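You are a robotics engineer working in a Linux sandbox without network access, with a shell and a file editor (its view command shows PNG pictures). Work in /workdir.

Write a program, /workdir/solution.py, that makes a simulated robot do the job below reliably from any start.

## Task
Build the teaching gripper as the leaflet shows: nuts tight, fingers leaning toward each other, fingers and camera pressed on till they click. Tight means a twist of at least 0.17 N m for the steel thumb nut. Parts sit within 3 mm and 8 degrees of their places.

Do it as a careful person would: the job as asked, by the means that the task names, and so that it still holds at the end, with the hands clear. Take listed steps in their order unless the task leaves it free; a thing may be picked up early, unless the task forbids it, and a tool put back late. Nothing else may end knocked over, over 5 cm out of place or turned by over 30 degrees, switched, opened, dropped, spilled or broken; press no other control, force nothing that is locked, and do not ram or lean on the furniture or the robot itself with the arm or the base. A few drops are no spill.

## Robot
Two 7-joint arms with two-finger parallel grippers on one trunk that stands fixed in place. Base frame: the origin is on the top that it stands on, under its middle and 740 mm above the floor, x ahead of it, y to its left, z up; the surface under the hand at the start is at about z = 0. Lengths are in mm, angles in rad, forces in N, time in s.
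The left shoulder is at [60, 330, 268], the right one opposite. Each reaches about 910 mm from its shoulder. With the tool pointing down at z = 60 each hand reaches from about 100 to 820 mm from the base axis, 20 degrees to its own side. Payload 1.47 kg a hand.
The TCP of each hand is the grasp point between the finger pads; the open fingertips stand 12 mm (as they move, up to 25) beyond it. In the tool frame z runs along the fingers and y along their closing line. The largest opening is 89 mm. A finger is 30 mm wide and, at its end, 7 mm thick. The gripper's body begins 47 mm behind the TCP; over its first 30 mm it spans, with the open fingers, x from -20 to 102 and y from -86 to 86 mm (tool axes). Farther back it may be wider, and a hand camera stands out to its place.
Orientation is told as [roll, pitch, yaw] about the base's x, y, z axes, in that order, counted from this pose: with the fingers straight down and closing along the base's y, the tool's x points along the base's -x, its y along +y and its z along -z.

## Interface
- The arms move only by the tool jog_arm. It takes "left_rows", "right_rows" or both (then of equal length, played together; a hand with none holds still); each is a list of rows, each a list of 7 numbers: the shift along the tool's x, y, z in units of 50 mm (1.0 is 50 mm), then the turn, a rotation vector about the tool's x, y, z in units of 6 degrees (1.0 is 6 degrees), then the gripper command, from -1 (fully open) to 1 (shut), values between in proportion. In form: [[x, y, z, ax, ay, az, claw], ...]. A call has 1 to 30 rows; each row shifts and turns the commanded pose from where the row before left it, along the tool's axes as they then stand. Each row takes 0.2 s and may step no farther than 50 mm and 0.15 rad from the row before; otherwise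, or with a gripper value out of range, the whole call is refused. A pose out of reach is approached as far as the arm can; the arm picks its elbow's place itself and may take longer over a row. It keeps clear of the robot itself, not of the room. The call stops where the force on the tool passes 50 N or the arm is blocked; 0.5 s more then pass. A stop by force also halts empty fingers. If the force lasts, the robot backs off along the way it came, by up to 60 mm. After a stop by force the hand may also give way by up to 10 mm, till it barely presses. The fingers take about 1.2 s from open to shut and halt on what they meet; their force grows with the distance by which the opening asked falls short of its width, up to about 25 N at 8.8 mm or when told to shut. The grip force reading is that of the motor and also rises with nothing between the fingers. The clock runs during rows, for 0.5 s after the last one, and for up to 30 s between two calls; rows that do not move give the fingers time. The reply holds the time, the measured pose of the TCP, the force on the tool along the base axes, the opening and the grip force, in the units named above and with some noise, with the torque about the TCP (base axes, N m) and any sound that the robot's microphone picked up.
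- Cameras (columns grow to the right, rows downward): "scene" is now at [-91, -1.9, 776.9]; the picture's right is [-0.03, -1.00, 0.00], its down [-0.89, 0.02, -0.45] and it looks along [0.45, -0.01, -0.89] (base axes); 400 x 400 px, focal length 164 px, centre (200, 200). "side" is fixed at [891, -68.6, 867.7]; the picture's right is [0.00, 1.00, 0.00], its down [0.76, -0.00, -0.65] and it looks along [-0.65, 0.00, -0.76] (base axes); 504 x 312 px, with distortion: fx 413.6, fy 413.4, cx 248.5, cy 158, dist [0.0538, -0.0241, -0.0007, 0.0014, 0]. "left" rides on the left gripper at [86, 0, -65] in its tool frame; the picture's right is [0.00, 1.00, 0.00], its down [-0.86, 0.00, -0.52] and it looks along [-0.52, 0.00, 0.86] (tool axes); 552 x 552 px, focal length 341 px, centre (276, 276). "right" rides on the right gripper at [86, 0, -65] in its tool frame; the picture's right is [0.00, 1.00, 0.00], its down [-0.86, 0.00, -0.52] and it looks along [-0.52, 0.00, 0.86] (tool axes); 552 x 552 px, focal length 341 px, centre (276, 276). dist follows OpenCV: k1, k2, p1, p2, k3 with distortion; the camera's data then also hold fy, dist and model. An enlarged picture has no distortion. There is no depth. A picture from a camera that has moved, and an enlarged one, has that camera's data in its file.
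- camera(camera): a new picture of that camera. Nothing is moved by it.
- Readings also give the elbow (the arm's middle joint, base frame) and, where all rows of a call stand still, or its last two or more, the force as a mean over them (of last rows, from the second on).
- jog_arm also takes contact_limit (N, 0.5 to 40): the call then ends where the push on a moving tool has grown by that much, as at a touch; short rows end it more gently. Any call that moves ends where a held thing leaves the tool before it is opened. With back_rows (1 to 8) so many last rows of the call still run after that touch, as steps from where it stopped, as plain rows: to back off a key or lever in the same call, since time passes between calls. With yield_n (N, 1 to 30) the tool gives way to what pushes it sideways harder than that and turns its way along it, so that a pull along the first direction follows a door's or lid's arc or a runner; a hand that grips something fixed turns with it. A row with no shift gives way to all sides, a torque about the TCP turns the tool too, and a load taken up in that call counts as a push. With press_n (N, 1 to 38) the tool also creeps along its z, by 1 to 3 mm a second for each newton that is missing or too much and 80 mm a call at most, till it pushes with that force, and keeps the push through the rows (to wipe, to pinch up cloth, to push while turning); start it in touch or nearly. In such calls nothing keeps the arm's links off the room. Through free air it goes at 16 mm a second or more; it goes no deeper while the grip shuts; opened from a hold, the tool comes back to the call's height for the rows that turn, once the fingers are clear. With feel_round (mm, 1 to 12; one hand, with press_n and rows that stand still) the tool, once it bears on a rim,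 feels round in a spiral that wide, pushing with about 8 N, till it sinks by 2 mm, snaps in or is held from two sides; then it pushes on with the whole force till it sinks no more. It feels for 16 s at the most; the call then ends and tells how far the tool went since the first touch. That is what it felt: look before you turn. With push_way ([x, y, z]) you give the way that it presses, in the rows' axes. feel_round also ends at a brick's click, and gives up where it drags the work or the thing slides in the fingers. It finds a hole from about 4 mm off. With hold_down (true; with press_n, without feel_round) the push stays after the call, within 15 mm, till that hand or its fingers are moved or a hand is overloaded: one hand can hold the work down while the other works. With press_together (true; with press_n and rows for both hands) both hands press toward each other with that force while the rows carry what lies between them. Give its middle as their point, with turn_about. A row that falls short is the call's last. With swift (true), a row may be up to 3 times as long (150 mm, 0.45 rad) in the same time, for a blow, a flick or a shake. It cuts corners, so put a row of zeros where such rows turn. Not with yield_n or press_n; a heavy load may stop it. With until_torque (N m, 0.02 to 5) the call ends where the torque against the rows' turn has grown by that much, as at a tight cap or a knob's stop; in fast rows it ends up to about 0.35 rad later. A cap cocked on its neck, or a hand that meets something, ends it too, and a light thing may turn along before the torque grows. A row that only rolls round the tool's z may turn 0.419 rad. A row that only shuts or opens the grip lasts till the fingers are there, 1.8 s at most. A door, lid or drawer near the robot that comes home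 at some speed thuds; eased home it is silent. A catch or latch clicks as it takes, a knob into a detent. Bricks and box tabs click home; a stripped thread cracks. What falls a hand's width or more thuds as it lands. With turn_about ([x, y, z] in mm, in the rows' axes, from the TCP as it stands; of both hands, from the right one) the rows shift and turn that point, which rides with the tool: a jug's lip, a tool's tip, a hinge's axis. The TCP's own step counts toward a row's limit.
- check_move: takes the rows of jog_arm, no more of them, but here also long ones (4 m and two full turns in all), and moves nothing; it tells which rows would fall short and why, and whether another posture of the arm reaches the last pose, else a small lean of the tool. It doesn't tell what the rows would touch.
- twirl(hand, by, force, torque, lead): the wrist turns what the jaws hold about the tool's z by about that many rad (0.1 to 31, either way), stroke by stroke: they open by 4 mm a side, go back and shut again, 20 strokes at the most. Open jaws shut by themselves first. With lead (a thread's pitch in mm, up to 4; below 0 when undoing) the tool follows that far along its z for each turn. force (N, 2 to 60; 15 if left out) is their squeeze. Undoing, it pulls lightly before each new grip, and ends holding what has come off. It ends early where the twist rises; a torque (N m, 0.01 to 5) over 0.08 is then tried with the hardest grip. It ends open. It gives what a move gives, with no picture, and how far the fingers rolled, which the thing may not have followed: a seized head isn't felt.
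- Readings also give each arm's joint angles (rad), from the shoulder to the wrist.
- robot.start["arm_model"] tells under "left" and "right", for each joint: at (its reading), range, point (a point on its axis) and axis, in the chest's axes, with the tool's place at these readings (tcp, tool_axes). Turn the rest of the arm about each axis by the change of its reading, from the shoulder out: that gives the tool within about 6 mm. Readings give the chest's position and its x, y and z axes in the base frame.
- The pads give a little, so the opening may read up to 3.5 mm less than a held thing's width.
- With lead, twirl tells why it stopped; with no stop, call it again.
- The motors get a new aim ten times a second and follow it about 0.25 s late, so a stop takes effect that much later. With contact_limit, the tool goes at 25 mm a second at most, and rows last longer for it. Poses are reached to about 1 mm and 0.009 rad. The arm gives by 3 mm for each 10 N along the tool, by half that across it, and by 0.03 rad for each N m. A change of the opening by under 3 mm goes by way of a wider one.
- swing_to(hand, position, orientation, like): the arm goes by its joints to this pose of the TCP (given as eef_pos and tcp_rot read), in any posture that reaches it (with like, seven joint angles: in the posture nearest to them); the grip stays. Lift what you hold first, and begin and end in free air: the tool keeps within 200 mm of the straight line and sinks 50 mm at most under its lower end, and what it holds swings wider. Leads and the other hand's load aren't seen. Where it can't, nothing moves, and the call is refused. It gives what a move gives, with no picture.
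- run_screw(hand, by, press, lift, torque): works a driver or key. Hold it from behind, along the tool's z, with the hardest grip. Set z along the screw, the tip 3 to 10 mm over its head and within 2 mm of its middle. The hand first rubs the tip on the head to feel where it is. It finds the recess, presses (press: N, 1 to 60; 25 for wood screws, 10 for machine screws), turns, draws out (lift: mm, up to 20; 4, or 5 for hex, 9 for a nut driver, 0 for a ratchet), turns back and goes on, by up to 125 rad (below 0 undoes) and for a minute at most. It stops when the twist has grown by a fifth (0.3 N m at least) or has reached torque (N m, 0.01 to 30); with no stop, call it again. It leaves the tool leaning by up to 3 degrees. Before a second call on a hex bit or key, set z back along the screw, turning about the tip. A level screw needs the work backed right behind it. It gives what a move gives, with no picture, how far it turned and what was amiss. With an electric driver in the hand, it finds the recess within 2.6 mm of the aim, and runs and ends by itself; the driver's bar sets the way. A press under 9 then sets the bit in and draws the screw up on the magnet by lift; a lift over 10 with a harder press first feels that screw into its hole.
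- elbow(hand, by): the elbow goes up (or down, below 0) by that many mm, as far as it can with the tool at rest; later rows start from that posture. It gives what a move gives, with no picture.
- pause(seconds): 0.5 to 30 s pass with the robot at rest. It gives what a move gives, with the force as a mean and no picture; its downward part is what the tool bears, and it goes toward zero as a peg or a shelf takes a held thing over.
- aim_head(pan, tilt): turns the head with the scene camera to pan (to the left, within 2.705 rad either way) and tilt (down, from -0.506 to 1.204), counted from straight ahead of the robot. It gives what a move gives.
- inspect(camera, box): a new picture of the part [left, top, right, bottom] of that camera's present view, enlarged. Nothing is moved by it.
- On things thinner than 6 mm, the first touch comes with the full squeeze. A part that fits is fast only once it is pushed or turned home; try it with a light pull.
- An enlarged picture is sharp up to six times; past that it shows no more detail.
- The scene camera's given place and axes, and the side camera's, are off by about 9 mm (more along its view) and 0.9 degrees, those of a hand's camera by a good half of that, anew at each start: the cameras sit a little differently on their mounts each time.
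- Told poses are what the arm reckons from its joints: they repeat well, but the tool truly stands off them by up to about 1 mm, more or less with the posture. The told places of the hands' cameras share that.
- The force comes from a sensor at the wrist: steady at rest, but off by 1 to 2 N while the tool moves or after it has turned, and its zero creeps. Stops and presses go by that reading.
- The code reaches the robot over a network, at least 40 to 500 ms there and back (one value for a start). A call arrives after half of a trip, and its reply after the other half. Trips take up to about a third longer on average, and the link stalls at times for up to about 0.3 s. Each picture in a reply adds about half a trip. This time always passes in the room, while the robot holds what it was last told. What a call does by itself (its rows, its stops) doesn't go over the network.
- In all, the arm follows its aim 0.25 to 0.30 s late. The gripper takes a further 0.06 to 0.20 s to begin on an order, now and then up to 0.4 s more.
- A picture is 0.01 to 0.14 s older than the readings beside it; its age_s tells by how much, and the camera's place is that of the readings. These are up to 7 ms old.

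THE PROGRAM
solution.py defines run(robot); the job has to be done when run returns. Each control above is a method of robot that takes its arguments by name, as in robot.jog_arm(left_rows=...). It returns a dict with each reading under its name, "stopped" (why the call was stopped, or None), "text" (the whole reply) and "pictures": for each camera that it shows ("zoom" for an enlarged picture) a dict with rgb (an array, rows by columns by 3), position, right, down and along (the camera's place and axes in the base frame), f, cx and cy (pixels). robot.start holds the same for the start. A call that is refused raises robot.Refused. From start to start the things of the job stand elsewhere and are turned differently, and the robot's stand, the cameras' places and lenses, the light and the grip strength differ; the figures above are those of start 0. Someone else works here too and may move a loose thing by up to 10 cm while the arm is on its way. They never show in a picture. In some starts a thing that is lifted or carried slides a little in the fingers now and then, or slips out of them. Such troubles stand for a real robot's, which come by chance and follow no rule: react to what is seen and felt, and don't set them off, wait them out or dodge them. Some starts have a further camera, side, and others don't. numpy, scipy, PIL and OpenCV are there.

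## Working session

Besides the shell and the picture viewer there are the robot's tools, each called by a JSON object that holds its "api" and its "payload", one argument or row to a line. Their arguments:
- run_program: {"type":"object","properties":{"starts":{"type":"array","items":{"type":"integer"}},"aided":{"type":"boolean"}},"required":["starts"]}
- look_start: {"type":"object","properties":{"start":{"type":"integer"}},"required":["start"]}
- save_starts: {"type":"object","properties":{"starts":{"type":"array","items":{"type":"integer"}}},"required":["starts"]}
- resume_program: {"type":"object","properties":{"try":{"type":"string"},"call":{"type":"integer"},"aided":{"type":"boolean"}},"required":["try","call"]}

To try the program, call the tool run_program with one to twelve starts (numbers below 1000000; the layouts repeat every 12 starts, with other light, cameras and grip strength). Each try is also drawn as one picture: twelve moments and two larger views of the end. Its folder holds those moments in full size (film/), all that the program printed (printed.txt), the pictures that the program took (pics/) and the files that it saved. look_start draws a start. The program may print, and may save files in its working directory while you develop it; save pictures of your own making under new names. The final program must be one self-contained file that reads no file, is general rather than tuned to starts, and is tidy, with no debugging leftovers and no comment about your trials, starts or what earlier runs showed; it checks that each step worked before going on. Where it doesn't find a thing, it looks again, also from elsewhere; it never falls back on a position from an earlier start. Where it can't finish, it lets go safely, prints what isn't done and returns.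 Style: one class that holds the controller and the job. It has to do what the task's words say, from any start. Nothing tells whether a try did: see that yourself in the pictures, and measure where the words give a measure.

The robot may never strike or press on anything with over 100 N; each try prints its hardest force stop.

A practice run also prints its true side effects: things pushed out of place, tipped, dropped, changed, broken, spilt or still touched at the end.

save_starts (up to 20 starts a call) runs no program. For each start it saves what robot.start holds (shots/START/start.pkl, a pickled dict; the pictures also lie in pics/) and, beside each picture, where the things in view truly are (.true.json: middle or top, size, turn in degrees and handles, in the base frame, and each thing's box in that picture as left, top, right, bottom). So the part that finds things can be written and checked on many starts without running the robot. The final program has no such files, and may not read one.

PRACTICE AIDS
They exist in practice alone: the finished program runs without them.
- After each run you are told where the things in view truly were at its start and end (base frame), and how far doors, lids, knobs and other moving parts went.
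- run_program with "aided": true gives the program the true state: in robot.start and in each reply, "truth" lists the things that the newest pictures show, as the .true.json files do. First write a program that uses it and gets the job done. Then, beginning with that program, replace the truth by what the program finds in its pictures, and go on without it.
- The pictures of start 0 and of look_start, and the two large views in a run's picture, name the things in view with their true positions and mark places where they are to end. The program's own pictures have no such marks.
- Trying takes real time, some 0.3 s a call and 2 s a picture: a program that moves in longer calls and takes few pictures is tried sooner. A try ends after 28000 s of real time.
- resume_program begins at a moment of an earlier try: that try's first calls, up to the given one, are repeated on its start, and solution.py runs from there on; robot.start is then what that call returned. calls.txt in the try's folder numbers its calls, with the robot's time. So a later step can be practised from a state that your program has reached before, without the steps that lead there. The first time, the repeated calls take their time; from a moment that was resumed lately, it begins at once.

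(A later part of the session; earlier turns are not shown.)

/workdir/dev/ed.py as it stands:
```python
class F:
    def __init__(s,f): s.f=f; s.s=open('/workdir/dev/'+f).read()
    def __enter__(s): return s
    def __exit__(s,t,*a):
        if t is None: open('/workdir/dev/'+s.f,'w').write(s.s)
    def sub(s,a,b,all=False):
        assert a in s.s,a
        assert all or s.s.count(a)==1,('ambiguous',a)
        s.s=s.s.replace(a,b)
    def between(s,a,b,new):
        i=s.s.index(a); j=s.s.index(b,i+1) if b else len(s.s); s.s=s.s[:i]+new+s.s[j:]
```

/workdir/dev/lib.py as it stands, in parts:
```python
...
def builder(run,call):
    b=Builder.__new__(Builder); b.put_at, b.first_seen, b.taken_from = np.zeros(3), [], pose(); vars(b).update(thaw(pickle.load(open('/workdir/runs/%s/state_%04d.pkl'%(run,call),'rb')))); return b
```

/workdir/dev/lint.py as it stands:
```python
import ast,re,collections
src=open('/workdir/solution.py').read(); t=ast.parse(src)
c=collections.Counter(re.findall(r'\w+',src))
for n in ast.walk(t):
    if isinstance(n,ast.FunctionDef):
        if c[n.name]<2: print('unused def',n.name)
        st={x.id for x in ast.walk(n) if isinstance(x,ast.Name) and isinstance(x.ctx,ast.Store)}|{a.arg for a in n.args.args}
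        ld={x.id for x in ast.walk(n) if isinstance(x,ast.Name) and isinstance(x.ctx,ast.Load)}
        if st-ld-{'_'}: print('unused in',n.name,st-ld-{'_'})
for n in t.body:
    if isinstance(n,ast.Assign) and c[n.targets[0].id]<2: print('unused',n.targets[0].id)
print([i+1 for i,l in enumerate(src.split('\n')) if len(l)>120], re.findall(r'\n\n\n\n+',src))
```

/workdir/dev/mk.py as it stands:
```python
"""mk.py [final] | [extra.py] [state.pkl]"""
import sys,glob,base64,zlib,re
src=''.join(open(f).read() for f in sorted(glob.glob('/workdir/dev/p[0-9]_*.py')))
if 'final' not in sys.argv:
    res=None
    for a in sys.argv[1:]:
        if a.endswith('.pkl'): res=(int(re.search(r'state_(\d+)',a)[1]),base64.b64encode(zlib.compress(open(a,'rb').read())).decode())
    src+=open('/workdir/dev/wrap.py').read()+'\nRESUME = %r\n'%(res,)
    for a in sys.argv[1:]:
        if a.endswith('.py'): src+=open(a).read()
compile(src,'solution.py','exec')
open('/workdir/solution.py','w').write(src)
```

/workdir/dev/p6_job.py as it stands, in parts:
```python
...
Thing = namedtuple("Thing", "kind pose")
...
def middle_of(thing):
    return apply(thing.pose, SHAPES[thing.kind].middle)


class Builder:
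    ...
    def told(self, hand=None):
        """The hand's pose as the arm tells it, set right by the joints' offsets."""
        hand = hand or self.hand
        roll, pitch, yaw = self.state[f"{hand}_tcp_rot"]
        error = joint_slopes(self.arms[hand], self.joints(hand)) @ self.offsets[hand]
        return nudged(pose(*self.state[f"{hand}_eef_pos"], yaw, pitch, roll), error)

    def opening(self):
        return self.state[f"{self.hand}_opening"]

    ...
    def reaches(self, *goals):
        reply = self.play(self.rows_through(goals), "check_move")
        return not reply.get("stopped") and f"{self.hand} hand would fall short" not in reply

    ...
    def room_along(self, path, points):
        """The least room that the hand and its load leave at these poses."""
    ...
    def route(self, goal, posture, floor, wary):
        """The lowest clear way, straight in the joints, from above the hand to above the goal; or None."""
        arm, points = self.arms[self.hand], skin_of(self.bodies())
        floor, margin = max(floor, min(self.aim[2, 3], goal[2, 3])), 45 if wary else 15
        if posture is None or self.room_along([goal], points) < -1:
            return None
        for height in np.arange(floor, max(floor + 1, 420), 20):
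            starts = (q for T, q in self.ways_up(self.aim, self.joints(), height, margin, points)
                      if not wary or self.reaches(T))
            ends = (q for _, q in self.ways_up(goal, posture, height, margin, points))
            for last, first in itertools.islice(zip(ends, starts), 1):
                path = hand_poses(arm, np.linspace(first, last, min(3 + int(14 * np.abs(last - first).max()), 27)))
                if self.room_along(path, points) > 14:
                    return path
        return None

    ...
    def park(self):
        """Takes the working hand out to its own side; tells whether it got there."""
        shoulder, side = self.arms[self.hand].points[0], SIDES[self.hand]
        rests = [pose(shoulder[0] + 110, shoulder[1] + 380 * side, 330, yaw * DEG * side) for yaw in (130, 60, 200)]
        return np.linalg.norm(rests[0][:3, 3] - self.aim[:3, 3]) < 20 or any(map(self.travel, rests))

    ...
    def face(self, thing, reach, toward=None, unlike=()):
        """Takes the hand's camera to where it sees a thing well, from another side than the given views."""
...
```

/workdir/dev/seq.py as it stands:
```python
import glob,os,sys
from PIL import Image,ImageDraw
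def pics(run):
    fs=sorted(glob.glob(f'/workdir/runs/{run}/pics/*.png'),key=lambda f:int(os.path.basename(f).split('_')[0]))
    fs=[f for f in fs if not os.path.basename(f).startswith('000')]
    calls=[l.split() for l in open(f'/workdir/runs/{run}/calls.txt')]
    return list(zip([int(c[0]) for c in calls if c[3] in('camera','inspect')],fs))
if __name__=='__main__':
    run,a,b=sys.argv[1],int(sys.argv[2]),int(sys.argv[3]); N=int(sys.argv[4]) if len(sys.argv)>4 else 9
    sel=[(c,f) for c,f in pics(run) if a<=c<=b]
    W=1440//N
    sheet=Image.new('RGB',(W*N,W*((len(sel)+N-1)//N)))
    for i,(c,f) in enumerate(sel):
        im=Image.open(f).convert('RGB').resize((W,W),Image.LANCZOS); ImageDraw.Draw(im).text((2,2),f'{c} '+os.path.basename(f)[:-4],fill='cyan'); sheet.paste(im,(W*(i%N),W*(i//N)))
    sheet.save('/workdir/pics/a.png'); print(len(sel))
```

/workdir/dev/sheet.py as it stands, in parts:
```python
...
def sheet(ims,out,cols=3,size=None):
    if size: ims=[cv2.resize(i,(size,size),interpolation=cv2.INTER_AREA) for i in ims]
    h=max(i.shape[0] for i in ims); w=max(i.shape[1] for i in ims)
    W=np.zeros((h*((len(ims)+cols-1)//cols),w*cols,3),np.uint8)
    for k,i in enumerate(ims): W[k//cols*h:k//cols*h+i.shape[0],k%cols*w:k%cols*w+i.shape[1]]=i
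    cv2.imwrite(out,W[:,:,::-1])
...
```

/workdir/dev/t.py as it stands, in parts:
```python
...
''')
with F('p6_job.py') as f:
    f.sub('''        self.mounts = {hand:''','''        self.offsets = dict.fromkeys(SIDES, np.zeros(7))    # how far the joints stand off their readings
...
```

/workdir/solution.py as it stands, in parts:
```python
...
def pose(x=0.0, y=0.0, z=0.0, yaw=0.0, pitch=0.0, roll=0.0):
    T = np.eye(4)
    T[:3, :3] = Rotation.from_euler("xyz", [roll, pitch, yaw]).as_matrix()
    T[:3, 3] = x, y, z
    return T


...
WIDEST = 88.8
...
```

```bash
cd /workdir/dev; mkdir -p old11; cp p[0-9]*.py old11/; python - <<'E'
from ed import F
with F('p6_job.py') as f:
    f.sub('''                      if not wary or self.reaches(T))
''','''                      if not wary or (self.room_along([T], points) > 16 and self.reaches(T)))
''')
E
cat > x_160.py <<'E'

def MAIN(b):
    b.hand, b.held, b.trail = "left", None, []; b.aim = b.told(); b.claws["left"] = 1 - 2 * b.opening() / WIDEST
    b.loose = [t for t in b.loose if not (t.kind == "tip" and middle_of(t)[0] < 200)] + [Thing("tip", pose(360, 300, 0, 2.37))]
    for a in b.arms.values(): a.barred.clear()
    return b.face(b.loose[-1], 217), b.park()
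E
S=$(python - <<'E'
from lib import *
for f in sorted(glob.glob('/workdir/runs/033_start124/state_*.pkl'))[::-1]:
    if len(builder('033_start124',int(f[-8:-4])).built)==14: print(f); break
E
); echo $S; python mk.py final; python lint.py; cp ../solution.py final_f.py; python mk.py x_160.py $S
```

```text
/workdir/runs/033_start124/state_0803.pkl
unused def run
unused def __init__
[] []
```

{"api": "resume_program", "payload": {
  "try": "037_start160",
  "call": 581
}}

```text
start 160: the program ran to its end; ended at 2019 s after 7 calls; force stops 0; side effects: none; picture: runs/039_start160/film.png
truly, at the start (base frame, mm): brass pinion middle [223.0, 102.0, 6.0], turned -57.0 degrees; toothed rack middle [221.0, 266.0, 20.0], turned -87.0 degrees; toothed rack middle [295.0, 281.0, 20.0], turned -78.0 degrees; spacer middle [161.0, -172.0, 7.0], turned -108.0 degrees; spacer middle [85.0, -94.0, 7.0], turned -92.0 degrees; spacer middle [390.0, -38.0, 7.0], turned -91.0 degrees; spacer middle [269.0, -262.0, 7.0], turned -82.0 degrees; slotted cover middle [437.0, -306.0, 19.0], turned -98.0 degrees; rubber tip middle [167.0, -3.0, 12.0], turned -56.0 degrees; rubber tip middle [259.0, -66.0, 12.0], turned -110.0 degrees; steel thumb nut middle [199.0, -287.0, 8.0], turned -74.0 degrees; steel thumb nut middle [140.0, -239.0, 8.0], turned -92.0 degrees; steel thumb nut middle [349.0, -256.0, 8.0], turned -76.0 degrees; steel thumb nut middle [349.0, -316.0, 8.0], turned -85.0 degrees; gripper finger middle [435.0, 66.0, 34.0], turned -77.0 degrees; gripper finger middle [434.0, 201.0, 34.0], turned -119.0 degrees
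truly, at the end (base frame, mm): slotted cover middle [330.0, 0.0, 60.0], turned -90.0 degrees; rubber tip middle [360.0, 300.0, 12.0], turned 136.0 degrees; rubber tip middle [259.0, -66.0, 12.0], turned -110.0 degrees; steel thumb nut middle [303.0, -93.0, 71.0], turned -78.0 degrees; steel thumb nut middle [357.0, -93.0, 71.0], turned -127.0 degrees; steel thumb nut middle [357.0, 93.0, 71.0], turned -5.0 degrees; steel thumb nut middle [303.0, 93.0, 71.0], turned -59.0 degrees; gripper finger middle [330.0, -48.0, 105.0], turned -90.0 degrees; gripper finger middle [330.0, 47.0, 105.0], turned 90.0 degrees; wrist camera middle [378.0, 190.0, 15.0], turned 33.0 degrees
undone: (True, True)
built 14 t 2018.5 calls 810 cpu 2
```

```bash
cd /workdir; cp dev/final_f.py solution.py; sed 's/^ *//' runs/039_start160/log.txt | cut -c1-150 | tail -20; diff dev/final_e.py solution.py
```

```text
>face (tip, [360.0 300.0 0.0 0.0 0.0 135.8]) 217
>travel [344.7 303.5 153.8 0.0 5.0 180.0]
#806 jog_arm left_rows=30 t2008 [382.0, 257.4, 205.9] [  6.3  11.8 179.5] F[0.4, -0.1, 0.0] M[0.02, 0.05, -0.02] op 25.2 gf 0.0 
#807 jog_arm left_rows=9 t2010 [345.1, 302.7, 153.7] [ -0.1   5.  179.8] F[0.6, 0.2, 0.2] M[-0.02, 0.1, -0.02] op 25.2 gf 0.0 
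<face True 
>park
>travel [170.0 709.9 330.0 0.0 0.0 130.0]
#809 jog_arm left_rows=30 t2017 [168.4, 709.9, 330.2] [  0.2   0.  130.1] F[0.2, 0.07, 0.04] M[0.02, 0.05, -0.03] op 25.2 gf 0.0 
#810 jog_arm left_rows=5 t2018 [168.5, 709.8, 330.2] [  0.2   0.  130.1] F[0.44, -0.1, 0.03] M[0.01, 0.08, -0.02] op 25.2 gf 0.1 
1290c1290
<                       if not wary or self.reaches(T))
---
>                       if not wary or (self.room_along([T], points) > 16 and self.reaches(T)))
```

{"api": "run_program", "payload": {
  "starts": [170,171,172,173,174,175]
}}

```text
start 170: the program ran to its end; ended at 1911 s after 603 calls; force stops 0; side effects: none; picture: runs/040_start170/film.png
truly, at the start (base frame, mm): brass pinion middle [277.0, 185.0, 6.0], turned -110.0 degrees; toothed rack middle [256.0, 327.0, 20.0], turned -74.0 degrees; toothed rack middle [365.0, 291.0, 20.0], turned -83.0 degrees; spacer middle [118.0, -107.0, 7.0], turned -72.0 degrees; spacer middle [271.0, -131.0, 7.0], turned -114.0 degrees; spacer middle [235.0, -181.0, 7.0], turned -74.0 degrees; spacer middle [215.0, -146.0, 7.0], turned -103.0 degrees; slotted cover middle [508.0, -280.0, 19.0], turned -111.0 degrees; rubber tip middle [230.0, 96.0, 12.0], turned -71.0 degrees; rubber tip middle [203.0, 13.0, 12.0], turned -67.0 degrees; steel thumb nut middle [213.0, -317.0, 8.0], turned -121.0 degrees; steel thumb nut middle [252.0, -395.0, 8.0], turned -68.0 degrees; steel thumb nut middle [361.0, -277.0, 8.0], turned -100.0 degrees; steel thumb nut middle [334.0, -339.0, 8.0], turned -77.0 degrees; gripper finger middle [313.0, 117.0, 34.0], turned -86.0 degrees; gripper finger middle [426.0, 275.0, 34.0], turned -116.0 degrees
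truly, at the end (base frame, mm): brass pinion middle [330.0, 0.0, 51.0], turned -88.0 degrees; toothed rack middle [317.0, -14.0, 65.0], turned -90.0 degrees; toothed rack middle [343.0, 14.0, 65.0], turned 90.0 degrees; spacer middle [304.0, -93.0, 51.0], turned 133.0 degrees; spacer middle [303.0, 92.0, 51.0], turned -19.0 degrees; spacer middle [358.0, -93.0, 51.0], turned -58.0 degrees; spacer middle [357.0, 93.0, 51.0], turned -120.0 degrees; slotted cover middle [330.0, 0.0, 60.0], turned -90.0 degrees; rubber tip middle [330.0, -38.0, 133.0], turned -90.0 degrees; rubber tip middle [329.0, 37.0, 133.0], turned 90.0 degrees; steel thumb nut middle [357.0, -93.0, 71.0], turned -115.0 degrees; steel thumb nut middle [303.0, -93.0, 71.0], turned 11.0 degrees; steel thumb nut middle [357.0, 93.0, 71.0], turned -96.0 degrees; steel thumb nut middle [303.0, 93.0, 71.0], turned -43.0 degrees; gripper finger middle [330.0, 46.0, 105.0], turned 90.0 degrees; gripper finger middle [330.0, -46.0, 105.0], turned -90.0 degrees
The gripper is built.

start 171: the program ran to its end; ended at 2311 s after 727 calls; force stops 0; side effects: none; picture: runs/040_start171/film.png
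truly, at the start (base frame, mm): brass pinion middle [354.0, 125.0, 6.0], turned -106.0 degrees; toothed rack middle [222.0, 185.0, 20.0], turned -64.0 degrees; toothed rack middle [365.0, 263.0, 20.0], turned -86.0 degrees; spacer middle [316.0, -244.0, 7.0], turned -57.0 degrees; spacer middle [176.0, -126.0, 7.0], turned -105.0 degrees; spacer middle [157.0, -48.0, 7.0], turned -117.0 degrees; spacer middle [308.0, -168.0, 7.0], turned -63.0 degrees; slotted cover middle [453.0, -287.0, 19.0], turned -76.0 degrees; rubber tip middle [265.0, 54.0, 12.0], turned -77.0 degrees; rubber tip middle [247.0, 95.0, 12.0], turned -125.0 degrees; steel thumb nut middle [181.0, -293.0, 8.0], turned -63.0 degrees; steel thumb nut middle [237.0, -267.0, 8.0], turned -62.0 degrees; steel thumb nut middle [277.0, -326.0, 8.0], turned -88.0 degrees; steel thumb nut middle [258.0, -384.0, 8.0], turned -79.0 degrees; gripper finger middle [497.0, 181.0, 34.0], turned -90.0 degrees; gripper finger middle [498.0, 283.0, 34.0], turned -103.0 degrees
truly, at the end (base frame, mm): brass pinion middle [330.0, 0.0, 51.0], turned 143.0 degrees; toothed rack middle [317.0, -14.0, 65.0], turned -90.0 degrees; toothed rack middle [343.0, 14.0, 65.0], turned 90.0 degrees; spacer middle [357.0, -93.0, 51.0], turned -99.0 degrees; spacer middle [303.0, 92.0, 51.0], turned -76.0 degrees; spacer middle [302.0, -93.0, 51.0], turned -113.0 degrees; spacer middle [357.0, 93.0, 51.0], turned 165.0 degrees; slotted cover middle [330.0, 0.0, 60.0], turned 90.0 degrees; rubber tip middle [330.0, 38.0, 133.0], turned 90.0 degrees; rubber tip middle [330.0, -37.0, 133.0], turned 90.0 degrees; steel thumb nut middle [303.0, -93.0, 71.0], turned -50.0 degrees; steel thumb nut middle [357.0, 93.0, 71.0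], turned -50.0 degrees; steel thumb nut middle [303.0, 93.0, 71.0], turned -19.0 degrees; steel thumb nut middle [357.0, -93.0, 71.0], turned -49.0 degrees; gripper finger middle [330.0, 46.0, 105.0], turned 90.0 degrees; gripper finger middle [330.0, -46.0, 105.0], turned -90.0 degrees
The gripper is built.

start 172: the program ran to its end; ended at 1967 s after 616 calls; force stops 0; side effects: none; picture: runs/040_start172/film.png
truly, at the start (base frame, mm): brass pinion middle [223.0, 102.0, 6.0], turned -57.0 degrees; toothed rack middle [221.0, 266.0, 20.0], turned -87.0 degrees; toothed rack middle [295.0, 281.0, 20.0], turned -78.0 degrees; spacer middle [161.0, -172.0, 7.0], turned -108.0 degrees; spacer middle [390.0, -38.0, 7.0], turned -91.0 degrees; spacer middle [269.0, -262.0, 7.0], turned -82.0 degrees; slotted cover middle [437.0, -306.0, 19.0], turned -98.0 degrees; rubber tip middle [167.0, -3.0, 12.0], turned -56.0 degrees; rubber tip middle [259.0, -66.0, 12.0], turned -110.0 degrees; steel thumb nut middle [199.0, -287.0, 8.0], turned -74.0 degrees; steel thumb nut middle [140.0, -239.0, 8.0], turned -92.0 degrees; steel thumb nut middle [349.0, -256.0, 8.0], turned -76.0 degrees; steel thumb nut middle [349.0, -316.0, 8.0], turned -85.0 degrees; gripper finger middle [435.0, 66.0, 34.0], turned -77.0 degrees; gripper finger middle [434.0, 201.0, 34.0], turned -119.0 degrees; wrist camera middle [378.0, 190.0, 15.0], turned 33.0 degrees
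truly, at the end (base frame, mm): brass pinion middle [330.0, 0.0, 51.0], turned -38.0 degrees; toothed rack middle [343.0, 14.0, 65.0], turned 90.0 degrees; toothed rack middle [317.0, -14.0, 65.0], turned -90.0 degrees; spacer middle [357.0, -93.0, 51.0], turned 169.0 degrees; spacer middle [357.0, 93.0, 51.0], turned -5.0 degrees; slotted cover middle [330.0, 0.0, 60.0], turned -90.0 degrees; rubber tip middle [331.0, -37.0, 133.0], turned 90.0 degrees; rubber tip middle [331.0, 37.0, 133.0], turned 90.0 degrees; steel thumb nut middle [303.0, -93.0, 71.0], turned -62.0 degrees; steel thumb nut middle [357.0, -93.0, 71.0], turned -128.0 degrees; steel thumb nut middle [357.0, 93.0, 71.0], turned -52.0 degrees; steel thumb nut middle [303.0, 93.0, 71.0], turned -77.0 degrees; gripper finger middle [330.0, -46.0, 105.0], turned -90.0 degrees; gripper finger middle [330.0, 46.0, 105.0], turned 89.0 degrees; wrist camera middle [402.0, 0.0, 60.0], turned 90.0 degrees
The gripper is built.

start 173: the program ran to its end; ended at 1947 s after 611 calls; force stops 0; side effects: none; picture: runs/040_start173/film.png
truly, at the start (base frame, mm): brass pinion middle [238.0, 195.0, 6.0], turned -123.0 degrees; toothed rack middle [143.0, 227.0, 20.0], turned -113.0 degrees; toothed rack middle [256.0, 290.0, 20.0], turned -123.0 degrees; spacer middle [237.0, -149.0, 7.0], turned -117.0 degrees; spacer middle [322.0, -229.0, 7.0], turned -81.0 degrees; spacer middle [276.0, -165.0, 7.0], turned -73.0 degrees; spacer middle [258.0, -231.0, 7.0], turned -61.0 degrees; slotted cover middle [407.0, -276.0, 19.0], turned -98.0 degrees; rubber tip middle [164.0, 24.0, 12.0], turned -66.0 degrees; rubber tip middle [215.0, 6.0, 12.0], turned -113.0 degrees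; steel thumb nut middle [157.0, -240.0, 8.0], turned -84.0 degrees; steel thumb nut middle [194.0, -374.0, 8.0], turned -108.0 degrees; steel thumb nut middle [265.0, -278.0, 8.0], turned -72.0 degrees; steel thumb nut middle [294.0, -381.0, 8.0], turned -64.0 degrees; gripper finger middle [351.0, 258.0, 34.0], turned -62.0 degrees; gripper finger middle [494.0, 220.0, 34.0], turned -114.0 degrees
truly, at the end (base frame, mm): brass pinion middle [330.0, 0.0, 51.0], turned 143.0 degrees; toothed rack middle [317.0, -14.0, 65.0], turned -90.0 degrees; toothed rack middle [342.0, 14.0, 65.0], turned 90.0 degrees; spacer middle [303.0, 93.0, 51.0], turned -75.0 degrees; spacer middle [357.0, -92.0, 51.0], turned -140.0 degrees; spacer middle [357.0, 93.0, 51.0], turned 159.0 degrees; spacer middle [303.0, -93.0, 51.0], turned -177.0 degrees; slotted cover middle [330.0, 0.0, 60.0], turned -90.0 degrees; rubber tip middle [329.0, 38.0, 133.0], turned -90.0 degrees; rubber tip middle [330.0, -38.0, 133.0], turned 90.0 degrees; steel thumb nut middle [357.0, -93.0, 71.0], turned -120.0 degrees; steel thumb nut middle [303.0, -93.0, 71.0], turned -96.0 degrees; steel thumb nut middle [303.0, 93.0, 71.0], turned -70.0 degrees; steel thumb nut middle [357.0, 93.0, 71.0], turned -51.0 degrees; gripper finger middle [330.0, -46.0, 105.0], turned -90.0 degrees; gripper finger middle [330.0, 47.0, 105.0], turned 90.0 degrees
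The gripper is built.

start 174: the program ran to its end; ended at 2511 s after 747 calls; force stops 0; side effects: none; picture: runs/040_start174/film.png
truly, at the start (base frame, mm): brass pinion middle [166.0, 142.0, 6.0], turned -101.0 degrees; toothed rack middle [168.0, 297.0, 20.0], turned -75.0 degrees; toothed rack middle [289.0, 293.0, 20.0], turned -77.0 degrees; spacer middle [125.0, -85.0, 7.0], turned -61.0 degrees; spacer middle [224.0, -178.0, 7.0], turned -115.0 degrees; spacer middle [286.0, -114.0, 7.0], turned -77.0 degrees; spacer middle [264.0, -187.0, 7.0], turned -86.0 degrees; slotted cover middle [406.0, -328.0, 19.0], turned -83.0 degrees; rubber tip middle [228.0, -58.0, 12.0], turned -82.0 degrees; rubber tip middle [217.0, 82.0, 12.0], turned -106.0 degrees; steel thumb nut middle [124.0, -159.0, 8.0], turned -96.0 degrees; steel thumb nut middle [140.0, -211.0, 8.0], turned -118.0 degrees; steel thumb nut middle [326.0, -166.0, 8.0], turned -118.0 degrees; steel thumb nut middle [284.0, -316.0, 8.0], turned -71.0 degrees; gripper finger middle [444.0, 175.0, 34.0], turned -115.0 degrees; gripper finger middle [501.0, 266.0, 34.0], turned -59.0 degrees
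truly, at the end (base frame, mm): brass pinion middle [330.0, 0.0, 51.0], turned 168.0 degrees; toothed rack middle [343.0, 14.0, 65.0], turned 90.0 degrees; toothed rack middle [317.0, -15.0, 65.0], turned -90.0 degrees; spacer middle [357.0, -93.0, 51.0], turned 7.0 degrees; spacer middle [357.0, 93.0, 51.0], turned -42.0 degrees; spacer middle [304.0, 93.0, 51.0], turned 5.0 degrees; spacer middle [303.0, -93.0, 51.0], turned -41.0 degrees; slotted cover middle [330.0, -1.0, 60.0], turned 90.0 degrees; rubber tip middle [330.0, -38.0, 133.0], turned 90.0 degrees; rubber tip middle [331.0, 37.0, 133.0], turned 90.0 degrees; steel thumb nut middle [303.0, 93.0, 71.0], turned -55.0 degrees; steel thumb nut middle [357.0, 93.0, 71.0], turned 161.0 degrees; steel thumb nut middle [303.0, -93.0, 71.0], turned -106.0 degrees; steel thumb nut middle [357.0, -93.0, 71.0], turned -78.0 degrees; gripper finger middle [331.0, 47.0, 105.0], turned 90.0 degrees; gripper finger middle [330.0, -47.0, 105.0], turned -91.0 degrees
The gripper is built.

start 175: the program ran to its end; ended at 2087 s after 620 calls; force stops 0; side effects: none; picture: runs/040_start175/film.png
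truly, at the start (base frame, mm): brass pinion middle [241.0, 160.0, 6.0], turned -89.0 degrees; toothed rack middle [157.0, 198.0, 20.0], turned -82.0 degrees; toothed rack middle [340.0, 264.0, 20.0], turned -103.0 degrees; spacer middle [130.0, -119.0, 7.0], turned -86.0 degrees; spacer middle [334.0, -241.0, 7.0], turned -101.0 degrees; spacer middle [283.0, -149.0, 7.0], turned -84.0 degrees; spacer middle [195.0, -148.0, 7.0], turned -98.0 degrees; slotted cover middle [413.0, -252.0, 19.0], turned -93.0 degrees; rubber tip middle [225.0, -56.0, 12.0], turned -93.0 degrees; rubber tip middle [261.0, 11.0, 12.0], turned -94.0 degrees; steel thumb nut middle [141.0, -192.0, 8.0], turned -82.0 degrees; steel thumb nut middle [149.0, -348.0, 8.0], turned -75.0 degrees; steel thumb nut middle [270.0, -282.0, 8.0], turned -105.0 degrees; steel thumb nut middle [193.0, -280.0, 8.0], turned -54.0 degrees; gripper finger middle [465.0, 61.0, 34.0], turned -111.0 degrees; gripper finger middle [450.0, 198.0, 34.0], turned -79.0 degrees
truly, at the end (base frame, mm): brass pinion middle [330.0, 0.0, 51.0], turned -68.0 degrees; toothed rack middle [317.0, -13.0, 65.0], turned -90.0 degrees; toothed rack middle [343.0, 13.0, 65.0], turned 90.0 degrees; spacer middle [357.0, -93.0, 51.0], turned -59.0 degrees; spacer middle [303.0, -93.0, 51.0], turned -20.0 degrees; spacer middle [358.0, 93.0, 51.0], turned 139.0 degrees; spacer middle [303.0, 93.0, 51.0], turned -53.0 degrees; slotted cover middle [330.0, 0.0, 60.0], turned -90.0 degrees; rubber tip middle [330.0, -37.0, 133.0], turned 90.0 degrees; rubber tip middle [330.0, 37.0, 133.0], turned 90.0 degrees; steel thumb nut middle [303.0, -93.0, 71.0], turned -131.0 degrees; steel thumb nut middle [303.0, 93.0, 71.0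], turned -78.0 degrees; steel thumb nut middle [357.0, 93.0, 71.0], turned -95.0 degrees; steel thumb nut middle [357.0, -93.0, 71.0], turned -63.0 degrees; gripper finger middle [330.0, -45.0, 105.0], turned -90.0 degrees; gripper finger middle [330.0, 45.0, 105.0], turned 90.0 degrees
The gripper is built.
```

```bash
cd /workdir/dev; cmp ../solution.py ../runs/040_start175/solution.py && echo same; python - <<'E'
from seq import pics
from PIL import Image, ImageDraw
runs=[f'037_start{s}' for s in range(156,168) if s!=160]+[f'040_start{s}' for s in range(170,176)]+[f'035_start{s}' for s in range(144,156) if s!=148]
W=100; sheet=Image.new('RGB',(W*14,W*7))
def put(f,i,t):
    im=Image.open(f).convert('RGB').resize((W,W),Image.LANCZOS); ImageDraw.Draw(im).text((2,2),t,fill='cyan'); sheet.paste(im,(W*(i%14),W*(i//14)))
k=28
for i,r in enumerate(runs):
    calls=[l.split()[3] for l in open(f'/workdir/runs/{r}/calls.txt')]
    cams=[n+1 for n,c in enumerate(calls) if c=='camera']; P=pics(r)
    put([f for c,f in P if c>cams[-1]][3],i,r[-3:])
    if int(r[-3:])>=170:
        out=[]
        for a,b in zip(cams[15:],cams[16:]):
            s=''.join({'jog_arm':'j','check_move':'c','inspect':'I','twirl':'T'}.get(c,'') for c in calls[a:b-1])
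            if s.count('I')<4:
                out.append(f'{a}:{s}')
                if k<92: put(dict(P)[b],k,f'{r[-3:]} #{b}'); k+=1
                z=[f for c,f in P if a<c<b]
                if z and k<92: put(z[0],k,f'{r[-3:]} before'); k+=1
        print(r[-3:],out)
        if r.endswith('172'): cam172=(cams,P)
k=(k+13)//14*14
cams,P=cam172
for b in cams[18:26]:
    c,f=[x for x in P if x[0]<b][-1]; put(f,k,f'172 #{c}'); k+=1
sheet.crop((0,0,W*14,W*((k+13)//14))).save('/workdir/pics/a.png')
E
```

```text
same
170 []
171 ['162:jcjIjjjjjjjcj', '176:cj', '424:jcjIjjjjjcjjjjcj', '441:cjj', '482:cjIcjjIcjIjcjjcjjjcjj']
172 ['161:cj', '164:cj', '496:jcjIjjjjjcj', '508:cjjcjj']
173 []
174 ['77:jcjIjjjjjjjcj', '91:cjjcjjj', '253:cj', '256:cj', '290:cj', '293:cj', '508:jcjIjjjjjcjjjjcj', '525:cjj']
175 ['77:jcjIjjjjjcj', '89:cj']
```

View /workdir/pics/a.png

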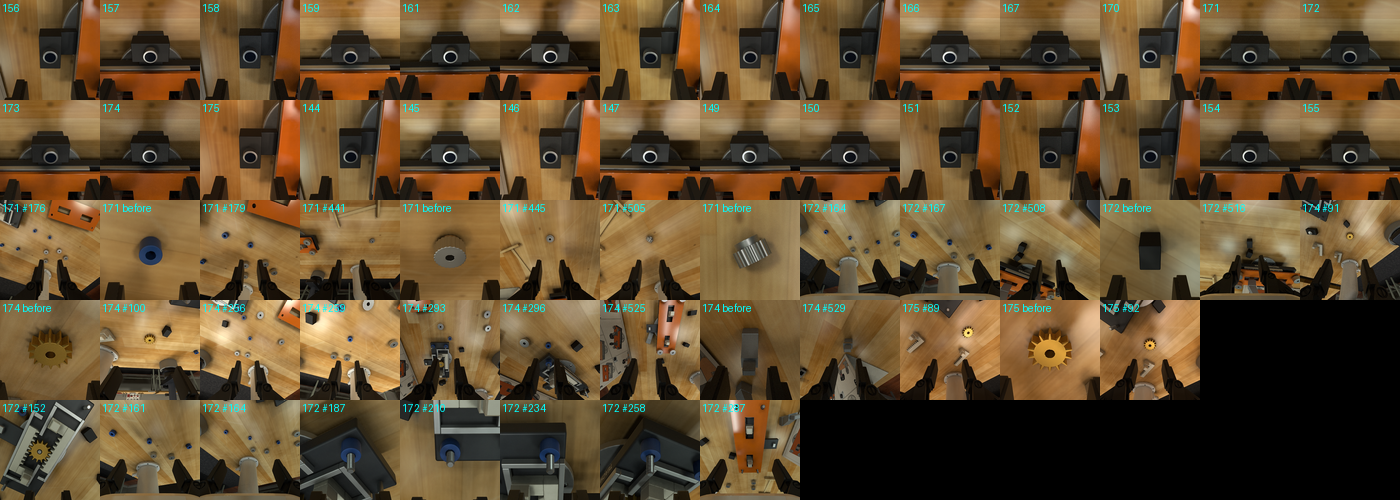

